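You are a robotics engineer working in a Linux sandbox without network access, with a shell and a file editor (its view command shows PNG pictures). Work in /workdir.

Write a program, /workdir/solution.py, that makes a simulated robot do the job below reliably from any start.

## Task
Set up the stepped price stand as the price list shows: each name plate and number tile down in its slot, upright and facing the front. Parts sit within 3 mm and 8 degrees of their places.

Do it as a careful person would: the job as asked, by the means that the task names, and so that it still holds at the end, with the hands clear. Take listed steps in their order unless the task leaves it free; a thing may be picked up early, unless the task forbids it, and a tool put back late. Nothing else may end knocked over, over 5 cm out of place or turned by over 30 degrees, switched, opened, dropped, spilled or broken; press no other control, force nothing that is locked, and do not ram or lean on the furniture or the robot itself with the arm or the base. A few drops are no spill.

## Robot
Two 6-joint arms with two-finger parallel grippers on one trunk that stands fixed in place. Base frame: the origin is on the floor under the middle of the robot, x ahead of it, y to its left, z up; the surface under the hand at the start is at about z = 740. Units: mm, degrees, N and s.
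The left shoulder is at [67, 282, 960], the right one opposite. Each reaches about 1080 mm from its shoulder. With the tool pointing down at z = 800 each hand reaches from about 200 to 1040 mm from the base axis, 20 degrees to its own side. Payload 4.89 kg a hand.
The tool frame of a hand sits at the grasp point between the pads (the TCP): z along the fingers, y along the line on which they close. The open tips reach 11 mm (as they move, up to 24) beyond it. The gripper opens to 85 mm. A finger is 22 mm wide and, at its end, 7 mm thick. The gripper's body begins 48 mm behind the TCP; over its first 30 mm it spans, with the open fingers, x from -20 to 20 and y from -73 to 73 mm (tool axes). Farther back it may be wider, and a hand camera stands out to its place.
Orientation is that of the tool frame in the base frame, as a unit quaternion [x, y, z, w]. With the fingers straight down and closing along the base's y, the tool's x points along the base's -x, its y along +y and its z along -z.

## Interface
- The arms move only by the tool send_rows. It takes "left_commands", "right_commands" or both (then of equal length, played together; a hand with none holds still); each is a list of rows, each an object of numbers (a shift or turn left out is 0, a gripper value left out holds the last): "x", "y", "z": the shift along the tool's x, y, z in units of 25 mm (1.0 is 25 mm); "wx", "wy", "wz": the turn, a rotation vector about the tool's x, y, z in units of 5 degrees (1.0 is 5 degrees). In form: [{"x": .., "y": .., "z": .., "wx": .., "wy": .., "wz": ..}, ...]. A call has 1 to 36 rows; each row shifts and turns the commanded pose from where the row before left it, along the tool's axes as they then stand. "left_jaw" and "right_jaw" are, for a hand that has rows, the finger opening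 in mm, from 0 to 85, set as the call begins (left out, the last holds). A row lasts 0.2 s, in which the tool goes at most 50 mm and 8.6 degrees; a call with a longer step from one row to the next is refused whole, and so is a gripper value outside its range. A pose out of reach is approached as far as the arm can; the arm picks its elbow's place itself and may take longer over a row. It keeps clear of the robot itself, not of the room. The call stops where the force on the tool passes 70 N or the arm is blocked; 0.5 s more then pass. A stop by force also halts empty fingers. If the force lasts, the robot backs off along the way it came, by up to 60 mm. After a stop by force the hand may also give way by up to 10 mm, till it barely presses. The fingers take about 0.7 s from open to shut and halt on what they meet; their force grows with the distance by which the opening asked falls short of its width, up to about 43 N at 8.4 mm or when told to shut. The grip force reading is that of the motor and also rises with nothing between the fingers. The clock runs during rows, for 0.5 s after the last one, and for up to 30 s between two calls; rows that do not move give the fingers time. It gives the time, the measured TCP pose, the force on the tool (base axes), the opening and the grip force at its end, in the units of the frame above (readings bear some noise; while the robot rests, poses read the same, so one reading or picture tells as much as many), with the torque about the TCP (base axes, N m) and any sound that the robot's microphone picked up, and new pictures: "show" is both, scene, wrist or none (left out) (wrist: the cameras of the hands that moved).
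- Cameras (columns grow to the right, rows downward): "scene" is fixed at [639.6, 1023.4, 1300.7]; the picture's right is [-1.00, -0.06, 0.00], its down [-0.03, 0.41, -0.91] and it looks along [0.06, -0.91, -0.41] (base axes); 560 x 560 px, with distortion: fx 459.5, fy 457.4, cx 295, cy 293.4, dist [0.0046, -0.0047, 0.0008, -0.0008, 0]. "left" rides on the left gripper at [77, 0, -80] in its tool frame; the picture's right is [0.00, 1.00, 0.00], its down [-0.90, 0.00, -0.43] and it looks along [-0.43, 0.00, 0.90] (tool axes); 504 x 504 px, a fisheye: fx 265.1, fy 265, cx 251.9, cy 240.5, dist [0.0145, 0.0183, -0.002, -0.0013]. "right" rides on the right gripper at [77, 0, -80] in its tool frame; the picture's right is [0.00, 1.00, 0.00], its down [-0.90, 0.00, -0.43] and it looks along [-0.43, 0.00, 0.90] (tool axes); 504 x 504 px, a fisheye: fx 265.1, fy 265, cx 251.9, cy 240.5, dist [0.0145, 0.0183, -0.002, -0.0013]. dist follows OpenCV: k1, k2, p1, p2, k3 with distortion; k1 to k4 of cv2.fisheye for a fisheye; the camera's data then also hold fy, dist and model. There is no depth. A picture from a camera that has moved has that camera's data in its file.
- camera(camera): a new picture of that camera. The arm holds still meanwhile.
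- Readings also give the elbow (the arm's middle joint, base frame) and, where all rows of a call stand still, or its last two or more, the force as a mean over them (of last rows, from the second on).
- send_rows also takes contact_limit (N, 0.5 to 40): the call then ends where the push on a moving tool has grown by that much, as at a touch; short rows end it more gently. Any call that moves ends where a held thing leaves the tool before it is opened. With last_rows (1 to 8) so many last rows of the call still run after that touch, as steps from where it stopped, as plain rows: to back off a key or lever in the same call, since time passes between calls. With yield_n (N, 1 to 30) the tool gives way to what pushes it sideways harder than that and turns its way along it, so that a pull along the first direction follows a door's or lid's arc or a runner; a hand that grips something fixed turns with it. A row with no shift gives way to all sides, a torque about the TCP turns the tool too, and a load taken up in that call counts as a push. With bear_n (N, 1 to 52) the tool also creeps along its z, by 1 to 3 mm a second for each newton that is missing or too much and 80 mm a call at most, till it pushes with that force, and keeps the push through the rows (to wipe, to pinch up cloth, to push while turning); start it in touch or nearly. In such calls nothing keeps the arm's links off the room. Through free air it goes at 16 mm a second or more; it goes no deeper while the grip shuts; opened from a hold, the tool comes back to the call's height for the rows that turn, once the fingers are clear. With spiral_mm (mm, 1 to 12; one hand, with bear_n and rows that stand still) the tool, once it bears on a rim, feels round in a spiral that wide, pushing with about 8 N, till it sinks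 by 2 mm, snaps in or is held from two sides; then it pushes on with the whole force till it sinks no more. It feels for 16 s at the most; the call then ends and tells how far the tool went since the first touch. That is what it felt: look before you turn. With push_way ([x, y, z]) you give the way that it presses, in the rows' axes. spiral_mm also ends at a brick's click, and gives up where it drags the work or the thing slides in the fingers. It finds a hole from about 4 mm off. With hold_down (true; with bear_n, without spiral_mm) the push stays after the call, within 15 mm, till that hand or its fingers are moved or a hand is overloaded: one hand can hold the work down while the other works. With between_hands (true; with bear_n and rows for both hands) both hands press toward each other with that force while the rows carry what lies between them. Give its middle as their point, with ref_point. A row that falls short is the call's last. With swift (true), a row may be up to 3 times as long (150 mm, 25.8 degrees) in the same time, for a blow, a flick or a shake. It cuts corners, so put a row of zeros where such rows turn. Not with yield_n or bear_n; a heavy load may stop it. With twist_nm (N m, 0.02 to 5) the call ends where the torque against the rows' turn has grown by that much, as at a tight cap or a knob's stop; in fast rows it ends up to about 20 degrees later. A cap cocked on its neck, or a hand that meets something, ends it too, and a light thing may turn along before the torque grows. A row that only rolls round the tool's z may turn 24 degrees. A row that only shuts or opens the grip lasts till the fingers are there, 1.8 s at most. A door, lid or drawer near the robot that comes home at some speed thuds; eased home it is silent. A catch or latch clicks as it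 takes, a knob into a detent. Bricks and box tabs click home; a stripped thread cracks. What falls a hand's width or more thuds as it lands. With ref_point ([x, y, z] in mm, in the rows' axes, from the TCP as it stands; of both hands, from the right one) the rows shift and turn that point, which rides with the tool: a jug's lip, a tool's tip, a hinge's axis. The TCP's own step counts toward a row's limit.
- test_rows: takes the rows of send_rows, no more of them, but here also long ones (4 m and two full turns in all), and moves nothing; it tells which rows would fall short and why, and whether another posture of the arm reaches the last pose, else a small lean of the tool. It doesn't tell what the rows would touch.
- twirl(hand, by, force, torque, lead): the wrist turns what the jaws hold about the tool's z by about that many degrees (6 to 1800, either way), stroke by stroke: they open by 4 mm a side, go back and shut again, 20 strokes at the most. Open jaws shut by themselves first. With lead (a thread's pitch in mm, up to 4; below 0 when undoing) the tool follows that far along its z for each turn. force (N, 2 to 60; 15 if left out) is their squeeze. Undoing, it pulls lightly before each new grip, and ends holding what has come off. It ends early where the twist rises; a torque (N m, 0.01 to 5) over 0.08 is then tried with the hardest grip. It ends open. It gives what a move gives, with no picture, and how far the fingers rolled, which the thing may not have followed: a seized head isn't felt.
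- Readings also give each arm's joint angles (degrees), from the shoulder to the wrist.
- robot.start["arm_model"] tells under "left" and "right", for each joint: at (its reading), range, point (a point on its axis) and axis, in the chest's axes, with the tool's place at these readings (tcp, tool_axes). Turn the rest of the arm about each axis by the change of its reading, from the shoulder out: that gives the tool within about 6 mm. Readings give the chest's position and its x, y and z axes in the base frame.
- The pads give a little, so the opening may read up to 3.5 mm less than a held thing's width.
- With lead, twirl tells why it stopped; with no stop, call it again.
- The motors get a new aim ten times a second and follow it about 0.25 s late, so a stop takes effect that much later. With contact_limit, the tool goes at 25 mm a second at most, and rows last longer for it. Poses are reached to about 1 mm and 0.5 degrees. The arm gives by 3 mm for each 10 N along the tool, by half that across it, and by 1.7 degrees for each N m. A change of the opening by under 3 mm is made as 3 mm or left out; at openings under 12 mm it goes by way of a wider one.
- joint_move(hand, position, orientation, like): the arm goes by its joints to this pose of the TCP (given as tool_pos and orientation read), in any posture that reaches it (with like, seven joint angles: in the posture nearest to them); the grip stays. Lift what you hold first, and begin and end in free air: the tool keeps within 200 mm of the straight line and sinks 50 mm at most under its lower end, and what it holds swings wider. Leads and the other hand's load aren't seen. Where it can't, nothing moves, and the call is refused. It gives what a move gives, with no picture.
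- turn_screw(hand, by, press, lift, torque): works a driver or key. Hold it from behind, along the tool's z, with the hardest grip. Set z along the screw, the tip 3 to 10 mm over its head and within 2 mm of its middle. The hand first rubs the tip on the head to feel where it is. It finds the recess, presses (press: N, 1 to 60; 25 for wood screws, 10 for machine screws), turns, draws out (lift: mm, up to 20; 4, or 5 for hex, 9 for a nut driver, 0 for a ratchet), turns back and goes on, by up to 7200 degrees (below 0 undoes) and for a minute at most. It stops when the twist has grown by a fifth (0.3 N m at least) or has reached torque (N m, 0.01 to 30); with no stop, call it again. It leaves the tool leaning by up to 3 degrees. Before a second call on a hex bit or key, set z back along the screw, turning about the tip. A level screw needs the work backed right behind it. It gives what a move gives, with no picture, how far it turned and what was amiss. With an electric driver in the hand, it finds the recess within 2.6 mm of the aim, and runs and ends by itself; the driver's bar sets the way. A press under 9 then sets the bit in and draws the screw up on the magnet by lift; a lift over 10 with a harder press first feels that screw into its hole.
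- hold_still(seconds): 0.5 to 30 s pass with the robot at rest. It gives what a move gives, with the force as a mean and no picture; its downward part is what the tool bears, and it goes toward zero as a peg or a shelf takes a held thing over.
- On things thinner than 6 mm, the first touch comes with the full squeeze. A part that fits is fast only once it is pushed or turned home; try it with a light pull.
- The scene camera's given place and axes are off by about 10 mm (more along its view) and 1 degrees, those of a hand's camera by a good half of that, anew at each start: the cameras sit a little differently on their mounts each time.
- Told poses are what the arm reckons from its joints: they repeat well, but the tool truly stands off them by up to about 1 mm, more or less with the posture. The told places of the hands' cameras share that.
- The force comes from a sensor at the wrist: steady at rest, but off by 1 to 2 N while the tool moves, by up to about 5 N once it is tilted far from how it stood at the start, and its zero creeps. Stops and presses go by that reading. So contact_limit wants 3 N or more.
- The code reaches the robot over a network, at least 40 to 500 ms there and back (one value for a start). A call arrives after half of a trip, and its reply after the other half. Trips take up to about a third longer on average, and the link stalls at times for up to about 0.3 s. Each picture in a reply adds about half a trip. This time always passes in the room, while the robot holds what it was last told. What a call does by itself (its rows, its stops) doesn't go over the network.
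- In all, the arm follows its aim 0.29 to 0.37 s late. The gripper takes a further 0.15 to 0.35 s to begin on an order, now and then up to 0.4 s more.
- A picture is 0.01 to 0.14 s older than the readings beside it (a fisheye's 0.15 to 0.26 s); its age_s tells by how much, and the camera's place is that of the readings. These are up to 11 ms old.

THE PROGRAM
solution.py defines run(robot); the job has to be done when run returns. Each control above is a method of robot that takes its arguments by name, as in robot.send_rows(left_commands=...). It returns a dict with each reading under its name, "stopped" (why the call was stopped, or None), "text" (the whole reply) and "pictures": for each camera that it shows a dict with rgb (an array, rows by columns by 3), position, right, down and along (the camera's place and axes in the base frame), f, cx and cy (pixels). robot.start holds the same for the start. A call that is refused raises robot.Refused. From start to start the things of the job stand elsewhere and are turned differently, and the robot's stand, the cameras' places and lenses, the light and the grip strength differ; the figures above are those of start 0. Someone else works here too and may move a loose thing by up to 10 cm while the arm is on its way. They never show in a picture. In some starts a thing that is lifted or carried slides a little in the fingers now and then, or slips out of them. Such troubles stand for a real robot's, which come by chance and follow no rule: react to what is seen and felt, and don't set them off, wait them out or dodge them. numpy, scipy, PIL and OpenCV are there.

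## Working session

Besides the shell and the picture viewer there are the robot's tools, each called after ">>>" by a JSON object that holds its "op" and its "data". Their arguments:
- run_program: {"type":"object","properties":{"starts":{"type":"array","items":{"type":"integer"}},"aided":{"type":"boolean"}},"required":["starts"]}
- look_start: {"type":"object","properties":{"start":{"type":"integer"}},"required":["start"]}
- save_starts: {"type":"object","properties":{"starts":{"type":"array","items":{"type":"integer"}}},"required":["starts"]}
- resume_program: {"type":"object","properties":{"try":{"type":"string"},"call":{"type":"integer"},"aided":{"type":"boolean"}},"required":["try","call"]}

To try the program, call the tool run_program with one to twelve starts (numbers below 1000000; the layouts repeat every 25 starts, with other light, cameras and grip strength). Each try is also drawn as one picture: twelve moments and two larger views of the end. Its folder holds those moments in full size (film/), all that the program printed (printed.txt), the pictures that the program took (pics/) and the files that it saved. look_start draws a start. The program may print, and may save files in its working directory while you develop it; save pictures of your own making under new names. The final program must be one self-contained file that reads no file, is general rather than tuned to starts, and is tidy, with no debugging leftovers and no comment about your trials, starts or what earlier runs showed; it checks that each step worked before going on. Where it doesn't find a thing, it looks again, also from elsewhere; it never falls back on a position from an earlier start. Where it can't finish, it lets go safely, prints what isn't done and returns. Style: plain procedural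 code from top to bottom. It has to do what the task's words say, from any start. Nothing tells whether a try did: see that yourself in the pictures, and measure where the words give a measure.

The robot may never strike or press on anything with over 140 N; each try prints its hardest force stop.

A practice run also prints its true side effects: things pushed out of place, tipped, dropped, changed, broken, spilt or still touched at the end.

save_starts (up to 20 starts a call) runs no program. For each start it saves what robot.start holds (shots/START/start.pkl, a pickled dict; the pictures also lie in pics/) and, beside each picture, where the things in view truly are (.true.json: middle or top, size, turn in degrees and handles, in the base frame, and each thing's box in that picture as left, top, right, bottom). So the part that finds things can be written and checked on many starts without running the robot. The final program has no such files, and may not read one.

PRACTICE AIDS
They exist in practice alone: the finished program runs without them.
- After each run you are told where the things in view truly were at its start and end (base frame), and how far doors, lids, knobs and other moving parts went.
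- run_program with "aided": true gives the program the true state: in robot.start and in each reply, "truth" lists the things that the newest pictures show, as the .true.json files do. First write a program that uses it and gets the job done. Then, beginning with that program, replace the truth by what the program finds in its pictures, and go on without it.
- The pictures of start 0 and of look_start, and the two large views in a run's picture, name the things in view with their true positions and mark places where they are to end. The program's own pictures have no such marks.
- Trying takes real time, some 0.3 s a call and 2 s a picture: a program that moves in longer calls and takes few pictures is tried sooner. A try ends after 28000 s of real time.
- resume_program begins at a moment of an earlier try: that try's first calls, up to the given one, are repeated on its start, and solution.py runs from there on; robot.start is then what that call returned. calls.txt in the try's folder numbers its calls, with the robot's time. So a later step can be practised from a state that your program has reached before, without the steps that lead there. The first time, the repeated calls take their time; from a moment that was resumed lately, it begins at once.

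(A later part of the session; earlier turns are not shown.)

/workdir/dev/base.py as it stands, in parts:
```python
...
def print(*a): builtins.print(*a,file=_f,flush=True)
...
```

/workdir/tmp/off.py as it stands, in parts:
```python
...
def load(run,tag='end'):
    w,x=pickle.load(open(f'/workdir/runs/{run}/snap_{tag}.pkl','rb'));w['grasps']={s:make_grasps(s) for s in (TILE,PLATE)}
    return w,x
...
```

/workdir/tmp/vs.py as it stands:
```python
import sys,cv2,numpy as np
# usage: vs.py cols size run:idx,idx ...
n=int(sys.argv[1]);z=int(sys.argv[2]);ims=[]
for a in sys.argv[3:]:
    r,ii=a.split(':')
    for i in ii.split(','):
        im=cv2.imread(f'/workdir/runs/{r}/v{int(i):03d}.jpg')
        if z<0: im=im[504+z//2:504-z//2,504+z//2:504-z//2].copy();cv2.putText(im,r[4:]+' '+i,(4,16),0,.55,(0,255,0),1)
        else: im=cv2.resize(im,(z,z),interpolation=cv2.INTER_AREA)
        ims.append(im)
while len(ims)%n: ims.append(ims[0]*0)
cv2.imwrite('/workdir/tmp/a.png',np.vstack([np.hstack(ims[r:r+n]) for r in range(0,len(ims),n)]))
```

```bash
cd /workdir && for r in 23 3 51 7 9; do echo "=== $r"; grep -n -E "find_again|HOLD.* False|! call|slide_rack|find_part" runs/012_start$r/log.txt | cut -c1-210; done
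```

```text
=== 23
105:    ! call 82  stopped in row 17 (left hand): the force on the tool changed by as muc  [562.6, 567.0, 860.2] [-0.3, -0.7, 0.5] 6.0
150:    ! call 139  stopped in row 17 (left hand): the force on the tool changed by as muc  [348.4, 619.7, 797.1] [-0.6, -0.6, 1.0] 6.0
181:    > find_again  tile rack 
191:    < find_again = 0.78  t=490 cpu=0.4
192:    HOLD view179 False [970] tile rack far  = 0.38 [970] plate rack far  = 0.96 [970] stand 2.00  = 0.72
218:    ! call 217  stopped in row 17 (left hand): the force on the tool changed by as muc  [320.7, 785.8, 794.7] [0.0, -0.6, -0.3] 6.0
225:    > find_again  tile rack 
235:    < find_again = 0.73  t=626 cpu=0.4
236:    HOLD view228 False [969] tile rack far  = 0.37 [969] plate rack far  = 0.95 [969] stand 2.00  = 0.67
270:    > find_again  tile rack 
280:    < find_again = 1.35  t=750 cpu=0.4
281:    HOLD view275 False [969] tile rack far  = 0.34 [969] plate rack far  = 0.92 [969] stand 2.00  = 0.59
293:    > find_again  tile rack 
303:    < find_again = 0.57  t=798 cpu=0.4
304:    HOLD view293 False [934] tile rack far  = 0.35 [934] plate rack far  = 0.86 [934] stand 2.00  = 0.68
337:    ! call 334  stopped in row 16 (left hand): the force on the tool changed by as muc  [399.9, 492.2, 907.2] [-0.8, -1.0, -1.2] 6.0
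338:    ! call 335 SPIRAL stopped in row 3 (left hand): it sank and bears again, or is held from  [398.5, 490.7, 893.4] [-0.7, -0.3, -0.6] 6.0
=== 3
99:    > slide_rack  plate rack [ 896.1  312.1  740.    -0.    -0.  -124.5] 
103:      > find_again  plate rack 
113:      < find_again = 1.11  t=215 cpu=0.4
114:    < slide_rack = True price list [ 749.6 -288.   740.4 -134.2] | tile rack [ 520.2 -201.6  739.7 -130.1] | plate rack [ 898.7  312.6  740.  -124.3] | stand [ 799.1  -29.2  740.  -131. ] t=215 cpu=2.5
145:> slide_rack  plate rack [ 973.4  283.3  740.    -0.    -0.  -124.5] 
149:  > find_again  plate rack 
159:  < find_again = 9.52  t=355 cpu=0.3
160:< slide_rack = True price list [ 750.1 -288.8  739.3 -134.7] | tile rack [ 520.4 -201.1  739.9 -130.1] | plate rack [ 967.2  282.1  740.  -126.6] | stand [ 799.8  -27.5  740.4 -130.8] t=355 cpu=1.4
191:    > find_again  stand 
201:    < find_again = 0.62  t=448 cpu=0.6
202:    HOLD view176 False [858] tile rack far  = 0.84 [858] plate rack far  = None [858] stand 2.00  = 0.36
217:    ! call 198 SPIRAL   [769.7, -15.0, 847.6] [-2.9, 1.3, 8.7] 6.1
251:    > find_again  stand 
279:    < find_again = 0.68  t=618 cpu=1.6
280:    HOLD view243 False [889] tile rack far  = 1.00 [889] plate rack far  = None [889] stand 2.00  = 0.47
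325:    > find_again  stand 
335:    < find_again = 0.91  t=746 cpu=0.5
336:    HOLD view307 False [969] tile rack far  = 1.00 [969] plate rack far  = None [969] stand 2.00  = 0.55
360:  > find_part  4#7 
361:      ! call 340  stopped in row 1 (right hand): the held thing left the tool; the comma  [518.5, -200.2, 866.8] [0.0, -0.1, -0.1] 0.0
366:  < find_part = True  t=838 cpu=0.8
372:  > find_part  4#7 
377:  < find_part = False  t=877 cpu=0.7
395:    > find_again  stand 
405:    < find_again = 0.44  t=930 cpu=0.6
406:    HOLD view389 False [956] tile rack far  = 0.91 [956] plate rack far  = None [956] stand 2.00  = 0.48
=== 51
139:    ! call 127  stopped in row 17 (left hand): the force on the tool changed by as muc  [508.5, 407.1, 796.6] [-1.1, -0.1, 0.4] 6.1
148:    ! call 137  stopped in row 4 (left hand): the held thing left the tool; the comman  [510.8, 77.5, 942.8] [0.3, 0.4, -0.8] 0.0
150:  > find_part  5#9 
155:  < find_part = True  t=359 cpu=0.5
186:    ! call 187  stopped in row 16 (left hand): the force on the tool changed by as muc  [546.6, 461.1, 843.8] [-1.1, 0.3, 1.0] 6.1
187:    ! call 188 SPIRAL stopped in row 3 (left hand): it sank and bears again, or is held from  [546.5, 461.4, 829.5] [-0.7, 0.0, 0.8] 6.1
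204:    > find_again  tile rack 
214:    < find_again = 0.74  t=514 cpu=0.5
215:    HOLD view208 False [851] tile rack 2.00  = 0.43 [851] plate rack far  = None [851] stand far  = None
224:    ! call 222  stopped in row 11 (left hand): the force on the tool changed by as muc  [558.6, 378.5, 852.8] [-0.9, 0.2, 0.9] 6.1
263:    > find_again  tile rack 
273:    < find_again = 0.87  t=650 cpu=0.4
274:    HOLD view270 False [968] tile rack 2.00  = 0.47 [968] plate rack far  = None [968] stand far  = 1.00
=== 7
81:    ! call 52  stopped in row 16 (left hand): the force on the tool changed by as muc  [717.5, -21.5, 813.9] [-0.4, -0.3, -0.3] 6.1
82:    ! call 53 SPIRAL stopped in row 3 (left hand): it sank and bears again, or is held from  [716.2, -21.5, 800.7] [0.3, -0.1, 1.5] 6.1
93:    > find_again  stand 
103:    < find_again = 0.73  t=207 cpu=0.5
104:    HOLD view68 False [890] tile rack far  = None [890] plate rack far  = None [890] stand 2.00  = 0.34
114:    > slide_rack  plate rack [ 890.6  276.9  740.    -0.    -0.  -129.9] 
118:      > find_again  plate rack 
128:      < find_again = 1.83  t=253 cpu=0.4
129:    < slide_rack = True price list [ 653.2 -387.9  740.5 -133.8] | tile rack [ 515.9 -188.4  739.4 -137.1] | plate rack [ 894.7  277.8  740.  -130.1] | stand [811.   14.  740.5 -30. ] t=253 cpu=2.4
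152:> slide_rack  plate rack [ 962.3  269.1  740.    -0.    -0.  -129.9] 
156:  > find_again  plate rack 
166:  < find_again = 7.86  t=351 cpu=0.4
167:< slide_rack = True price list [ 653.2 -387.9  740.5 -133.8] | tile rack [ 515.9 -188.4  739.4 -137.1] | plate rack [ 956.2  266.7  740.  -132.2] | stand [810.6  13.2 739.3 -30.1] t=351 cpu=1.3
170:    > find_again  tile rack 
180:    < find_again = 0.71  t=370 cpu=0.5
181:    HOLD view131 False [850] tile rack 2.00  = 0.58 [850] plate rack far  = None [850] stand far  = None
196:    > find_again  tile rack 
206:    < find_again = 0.79  t=422 cpu=0.5
207:    HOLD view153 False [857] tile rack 2.00  = 0.53 [857] plate rack far  = None [857] stand far  = None
255:    > find_again  tile rack 
265:    < find_again = 0.98  t=581 cpu=0.5
266:    HOLD view217 False [858] tile rack 2.00  = 0.48 [858] plate rack far  = None [858] stand far  = None
281:    > find_again  tile rack 
291:    < find_again = 0.89  t=636 cpu=0.4
292:    HOLD view239 False [861] tile rack 2.00  = 0.50 [861] plate rack far  = None [861] stand far  = None
340:    > find_again  tile rack 
350:    < find_again = 0.95  t=790 cpu=0.4
351:    HOLD view303 False [970] tile rack 2.00  = 0.58 [970] plate rack far  = None [970] stand far  = None
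365:    > find_again  tile rack 
375:    < find_again = 0.35  t=842 cpu=0.4
376:    HOLD view323 False [852] tile rack 2.00  = 0.56 [852] plate rack far  = None [852] stand far  = None
389:    > find_again  tile rack 
399:    < find_again = 1.83  t=888 cpu=0.4
400:    HOLD view341 False [857] tile rack 2.00  = 0.48 [857] plate rack far  = None [857] stand far  = None
408:    ! call 353  stopped in row 16 (left hand): the force on the tool changed by as muc  [869.9, 46.1, 911.6] [-0.2, -0.6, -0.6] 6.1
409:    ! call 354 SPIRAL stopped in row 3 (left hand): it sank and bears again, or is held from  [869.5, 46.3, 897.5] [0.4, -0.9, 1.1] 6.1
=== 9
78:    > find_again  stand 
88:    < find_again = 69.70  t=152 cpu=0.5
89:    HOLD view48 False [970] tile rack far  = None [970] plate rack far  = None [970] stand 2.00  = 0.94
110:    > slide_rack  plate rack [ 953.   363.2  740.    -0.    -0.  -138.4] 
114:      > find_again  plate rack 
124:      < find_again = 1.48  t=228 cpu=0.4
125:    < slide_rack = True price list [ 661.2 -268.2  740.4 -140.9] | tile rack [ 526.2 -135.8  739.4 -137.2] | plate rack [ 956.5  361.2  740.  -138.7] | stand [802.5  72.5 739.6 143.1] t=228 cpu=1.7
148:> slide_rack  plate rack [ 994.5  346.5  740.    -0.    -0.  -138.4] 
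152:  > find_again  plate rack 
162:  < find_again = 7.42  t=318 cpu=0.4
163:< slide_rack = True price list [ 661.2 -268.2  740.4 -140.9] | tile rack [ 526.2 -135.8  739.4 -137.2] | plate rack [ 988.6  345.6  740.  -140.7] | stand [802.6  72.8 739.  143.2] t=318 cpu=1.1
```

```bash
cd /workdir && python3 tmp/vs.py 3 660 012_start23:179 012_start3:176,243 012_start51:208 012_start7:68,217
```

```text
(no output)
```

View /workdir/tmp/a.png

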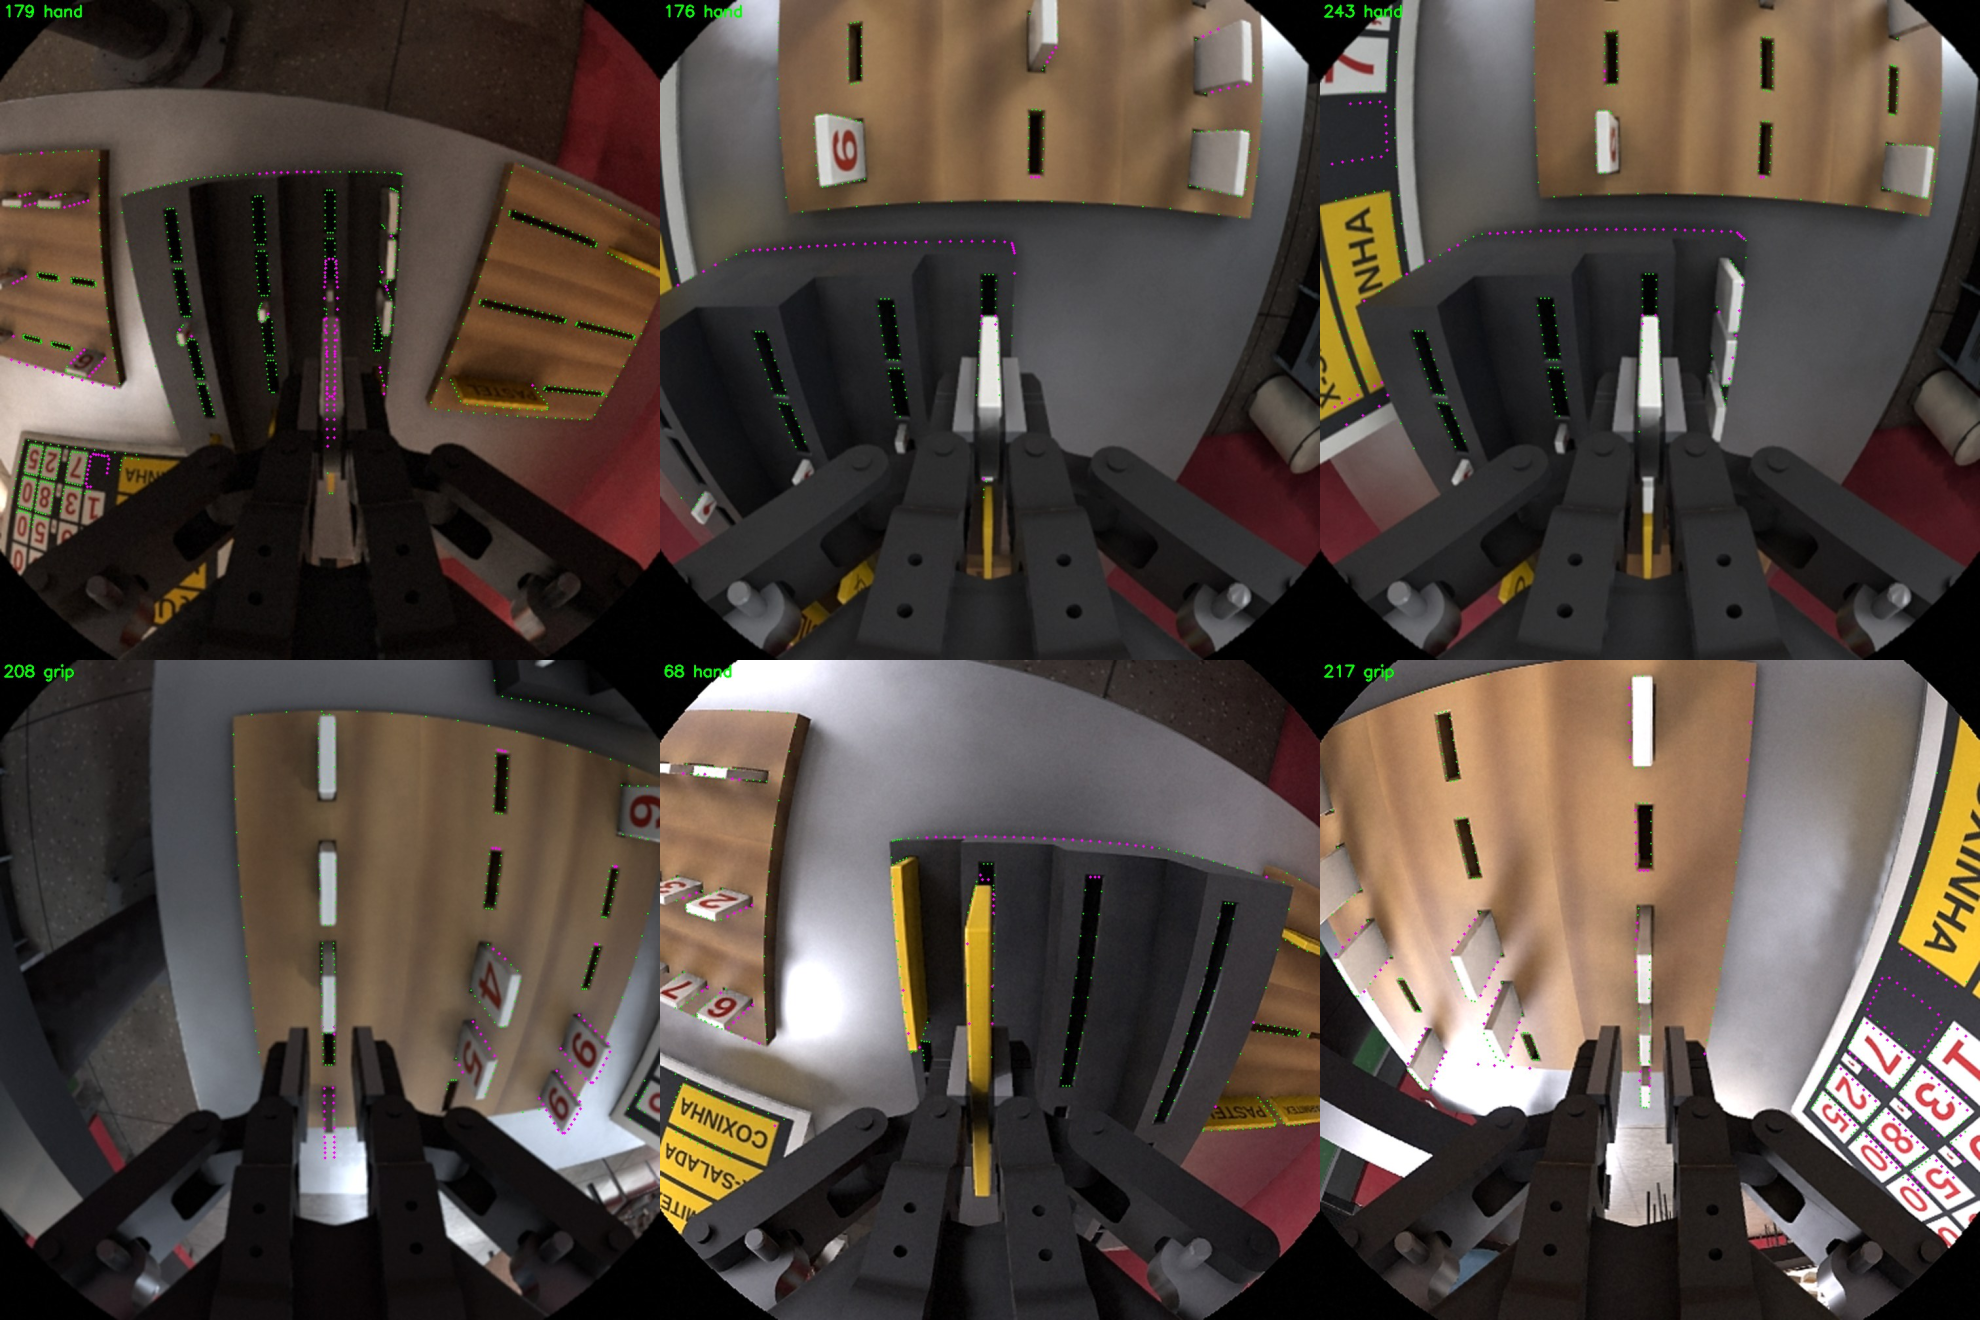

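```bash
cd /workdir && sed -n 352,380p runs/012_start3/log.txt | cut -c1-220; sed -n 143,160p runs/012_start51/log.txt | cut -c1-200; ls runs/*/snap_lost*; python3 tmp/vs.py 4 490 012_start3:343,345,347,349,361,363,365,367
```

```text
  < put_down  right rest(stand [  6.  58. 134.   0.   0.   0.]) 6.00  = True  t=802 cpu=0.2
< set_part = True TRUE-est [-0.1  1.  -0.4] tilt 0/0.1 t=802 cpu=1.2
> set_part  4#7 rest(stand [ 42.  58. 134.   0.   0.   0.]) 
  < plan_move  4#7 rest(stand [ 42.  58. 134.   0.   0.   0.])  = [right,grasp(6.0 [ -0.   0.  18. 180.   0.   0.]),rest(stand [ 42.  58. 134.   0.   0.   0.])]  t=802 cpu=0.8
    HOLD view336 True [855] tile rack 2.00  = 0.99 [855] plate rack far  = None [855] stand far  = None
    < part_in_place  [view336] 4#7  = True 1.00 TRUE-est [-0.2  1.  -0.6] tilt 0/0.2 t=809 cpu=0.0
  < grip  right 4#7 grasp(6.0 [ -0.   0.  18. 180.   0.   0.])  = True jaw 6.1 lean 0 t=814 cpu=0.1
  < put_down  right rest(stand [ 42.  58. 134.   0.   0.   0.]) 6.00  = False  t=816 cpu=0.0
  > find_part  4#7 
      ! call 340  stopped in row 1 (right hand): the held thing left the tool; the comma  [518.5, -200.2, 866.8] [0.0, -0.1, -0.1] 0.0
    < look_at  arr(4, 3) [ 84.85  84.85 290.  ]  = view343 right stray [-5. -5.  3.] lean 3 t=825 cpu=0.2
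    < look_at  arr(4, 3) [-84.85  84.85 290.  ]  = view345 right stray [-3. -6. -0.] lean 24 t=829 cpu=0.2
    < look_at  arr(4, 3) [-84.85 -84.85 290.  ]  = view347 right stray [-3.  3.  2.] lean 4 t=835 cpu=0.2
    < look_at  arr(4, 3) [ 84.85 -84.85 290.  ]  = view349 right stray [-5.  3.  3.] lean 9 t=838 cpu=0.2
  < find_part = True  t=838 cpu=0.8
  < plan_move  4#7 rest(stand [ 42.  58. 134.   0.   0.   0.])  = [right,grasp(6.0 [ -0.   0.  37. 180.   0.   0.]),rest(stand [ 42.  58. 134.   0.   0.   0.])]  t=838 cpu=0.5
    HOLD view352 True [973] tile rack far  = None [973] plate rack far  = None [973] stand 2.00  = 0.86
    HOLD view354 True [880] tile rack far  = None [880] plate rack far  = None [880] stand 2.00  = 0.93
    < part_in_place  [view354] 4#7  = True 0.41  t=848 cpu=0.0
  < grip  right 4#7 grasp(6.0 [ -0.   0.  37. 180.   0.   0.])  = False jaw 16.0 lean 0 t=856 cpu=0.1
  > find_part  4#7 
    < look_at  arr(4, 3) [ 84.85  84.85 290.  ]  = view361 right stray [-4. -4.  2.] lean 5 t=864 cpu=0.2
    < look_at  arr(4, 3) [-84.85  84.85 290.  ]  = view363 right stray [-2. -5.  2.] lean 12 t=868 cpu=0.2
    < look_at  arr(4, 3) [-84.85 -84.85 290.  ]  = view365 right stray [-5.  2.  2.] lean 1 t=873 cpu=0.2
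    < look_at  arr(4, 3) [ 84.85 -84.85 290.  ]  = view367 right stray [-5.  3.  2.] lean 5 t=877 cpu=0.2
  < find_part = False  t=877 cpu=0.7
< set_part = False  t=877 cpu=2.9
> set_part  9#13 rest(stand [ 90.  58. 134.   0.   0.   0.]) 
  < plan_move  9#13 rest(stand [ 90.  58. 134.   0.   0.   0.])  = [right,grasp(6.0 [ -0.   0.  18. 180.   0.   0.]),rest(stand [ 90.  58. 134.   0.   0.   0.])]  t=877 cpu=0.9
> set_part  5#9 rest(stand [126. -77.  38.   0.   0.   0.]) 
  < plan_move  5#9 rest(stand [126. -77.  38.   0.   0.   0.])  = [left,grasp(6.0 [ -0.   0.  18.   0. 180.   0.]),rest(stand [126. -77.  38.   0.   0.   0.])]  t=321 cpu=0.4
    HOLD view133 True [852] tile rack 2.00  = 0.86 [852] plate rack far  = None [852] stand far  = None
    < part_in_place  [view133] 5#9  = True 0.93  t=331 cpu=0.0
  < grip  left 5#9 grasp(6.0 [ -0.   0.  18.   0. 180.   0.])  = True jaw 6.1 lean 0 t=336 cpu=0.1
    ! call 137  stopped in row 4 (left hand): the held thing left the tool; the comman  [510.8, 77.5, 942.8] [0.3, 0.4, -0.8] 0.0
  < put_down  left rest(stand [126. -77.  38.   0.   0.   0.]) 6.00  = False  t=339 cpu=0.0
  > find_part  5#9 
    < look_at  arr(4, 3) [ 84.85  84.85 290.  ]  = view140 left stray [0. 4. 2.] lean 4 t=344 cpu=0.1
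    < look_at  arr(4, 3) [-84.85  84.85 290.  ]  = view142 left stray [1. 3. 2.] lean 2 t=348 cpu=0.1
    < look_at  arr(4, 3) [-84.85 -84.85 290.  ]  = view144 left stray [-4.  1.  2.] lean 4 t=354 cpu=0.1
    < look_at  arr(4, 3) [ 84.85 -84.85 290.  ]  = view146 left stray [ 1. -4.  1.] lean 4 t=359 cpu=0.1
  < find_part = True  t=359 cpu=0.5
  < plan_move  5#9 rest(stand [126. -77.  38.   0.   0.   0.])  = [left,grasp(6.0 [ -0.   0.  18.   0. 180.   0.]),rest(stand [126. -77.  38.   0.   0.   0.])]  t=359 cpu=0.4
    HOLD view149 True [851] tile rack 2.00  = 0.86 [851] plate rack far  = None [851] stand far  = None
    < part_in_place  [view149] 5#9  = True 0.93  t=370 cpu=0.0
  < grip  left 5#9 grasp(6.0 [ -0.   0.  18.   0. 180.   0.])  = True jaw 6.1 lean 0 t=375 cpu=0.1
    HOLD view154 True [969] tile rack far  = 0.90 [969] plate rack far  = None [969] stand 2.00  = 0.87
runs/012_start3/snap_lost350.pkl
runs/012_start3/snap_lost368.pkl
runs/012_start51/snap_lost147.pkl
```

View /workdir/tmp/a.png

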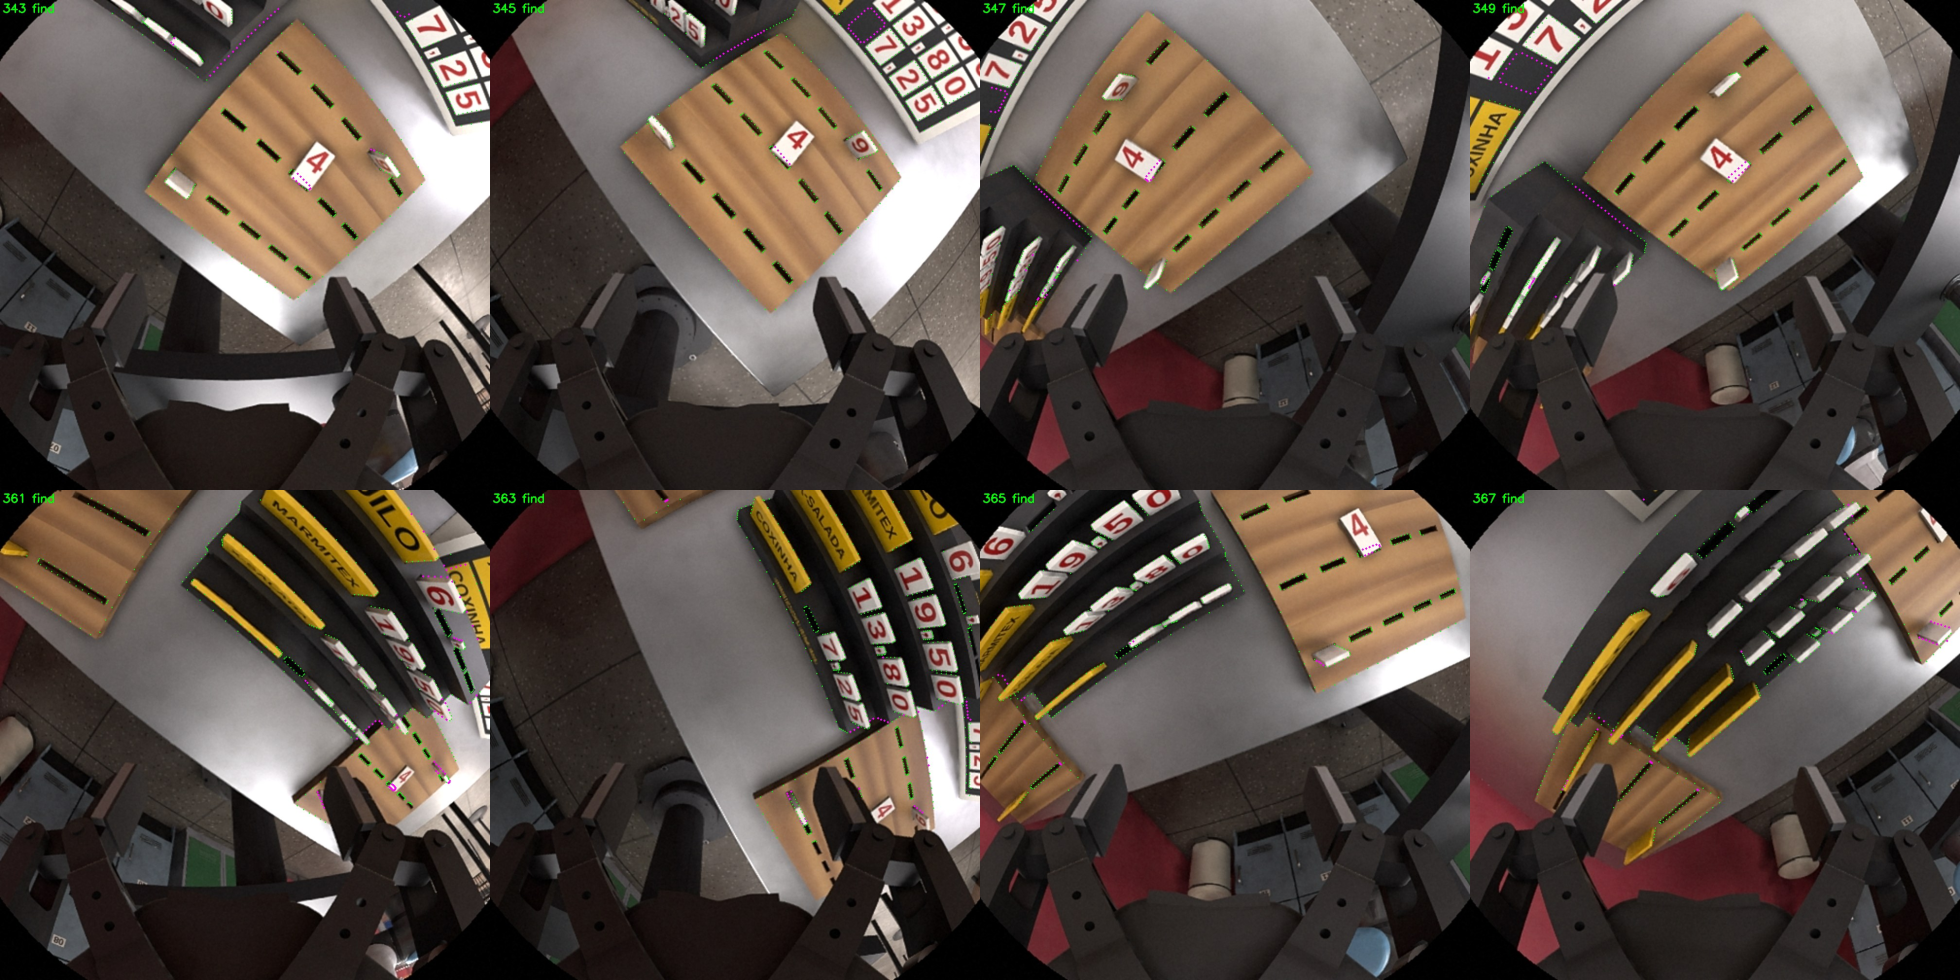

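```bash
cd /workdir && ls runs | wc -l; head -5 runs/012_start3/calls.txt | cut -c1-200; grep -l "left the tool" runs/*/calls.txt runs/*/log.txt runs/*/printed.txt 2>/dev/null; grep -h "left the tool" runs/*/log.txt runs/*/printed.txt | cut -c1-200 | head -20; python3 - <<'E'
exec(open('tmp/off.py').read())
w,x=load('012_start3','lost350')
for t in x['truth'][:4]: print(t)
E
```

```text
37
1 4.8 s send_rows
2 7.7 s send_rows
3 8.8 s send_rows
4 13.4 s send_rows
5 14.5 s send_rows
runs/007_start23/log.txt
runs/007_start49/log.txt
runs/007_start51/log.txt
runs/012_start3/log.txt
runs/012_start51/log.txt
  STOP 40.8 stopped in row 4 (left hand): the held thing left the tool; the commanded pose is now the measured one [502.6, 925.6, 824.0] 0.0
  STOP 354.0 stopped in row 8 (left hand): the held thing left the tool; the commanded pose is now the measured one [450.1, 380.8, 979.5] 0.0
  STOP 16.1 stopped in row 4 (left hand): the held thing left the tool; the commanded pose is now the measured one [445.1, 813.9, 979.1] 0.0
  STOP 305.8 stopped in row 5 (left hand): the held thing left the tool; the commanded pose is now the measured one [574.6, 341.2, 980.4] 0.0
      ! call 340  stopped in row 1 (right hand): the held thing left the tool; the comma  [518.5, -200.2, 866.8] [0.0, -0.1, -0.1] 0.0
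    ! call 137  stopped in row 4 (left hand): the held thing left the tool; the comman  [510.8, 77.5, 942.8] [0.3, 0.4, -0.8] 0.0
{'name': 'stepped price stand', 'centre': [800.0, -29.0, 809.0], 'size': [304.0, 180.0, 138.0], 'yaw': -131.0, 'tilt': 0, 'foot_top_z': [740.0, 878.0]}
{'name': 'kilo name plate', 'centre': [898.0, -3.0, 874.0], 'size': [112.0, 6.0, 52.0], 'yaw': -131.0, 'tilt': 0, 'foot_top_z': [848.0, 900.0]}
{'name': 'number six tile', 'centre': [840.0, -71.0, 874.0], 'size': [30.0, 6.0, 52.0], 'yaw': -131.0, 'tilt': 0, 'foot_top_z': [848.0, 900.0]}
{'name': 'number four tile', 'centre': [539.0, -213.0, 761.0], 'size': [30.0, 6.0, 52.0], 'yaw': -121.0, 'tilt': 90, 'foot_top_z': [758.0, 764.0]}
```

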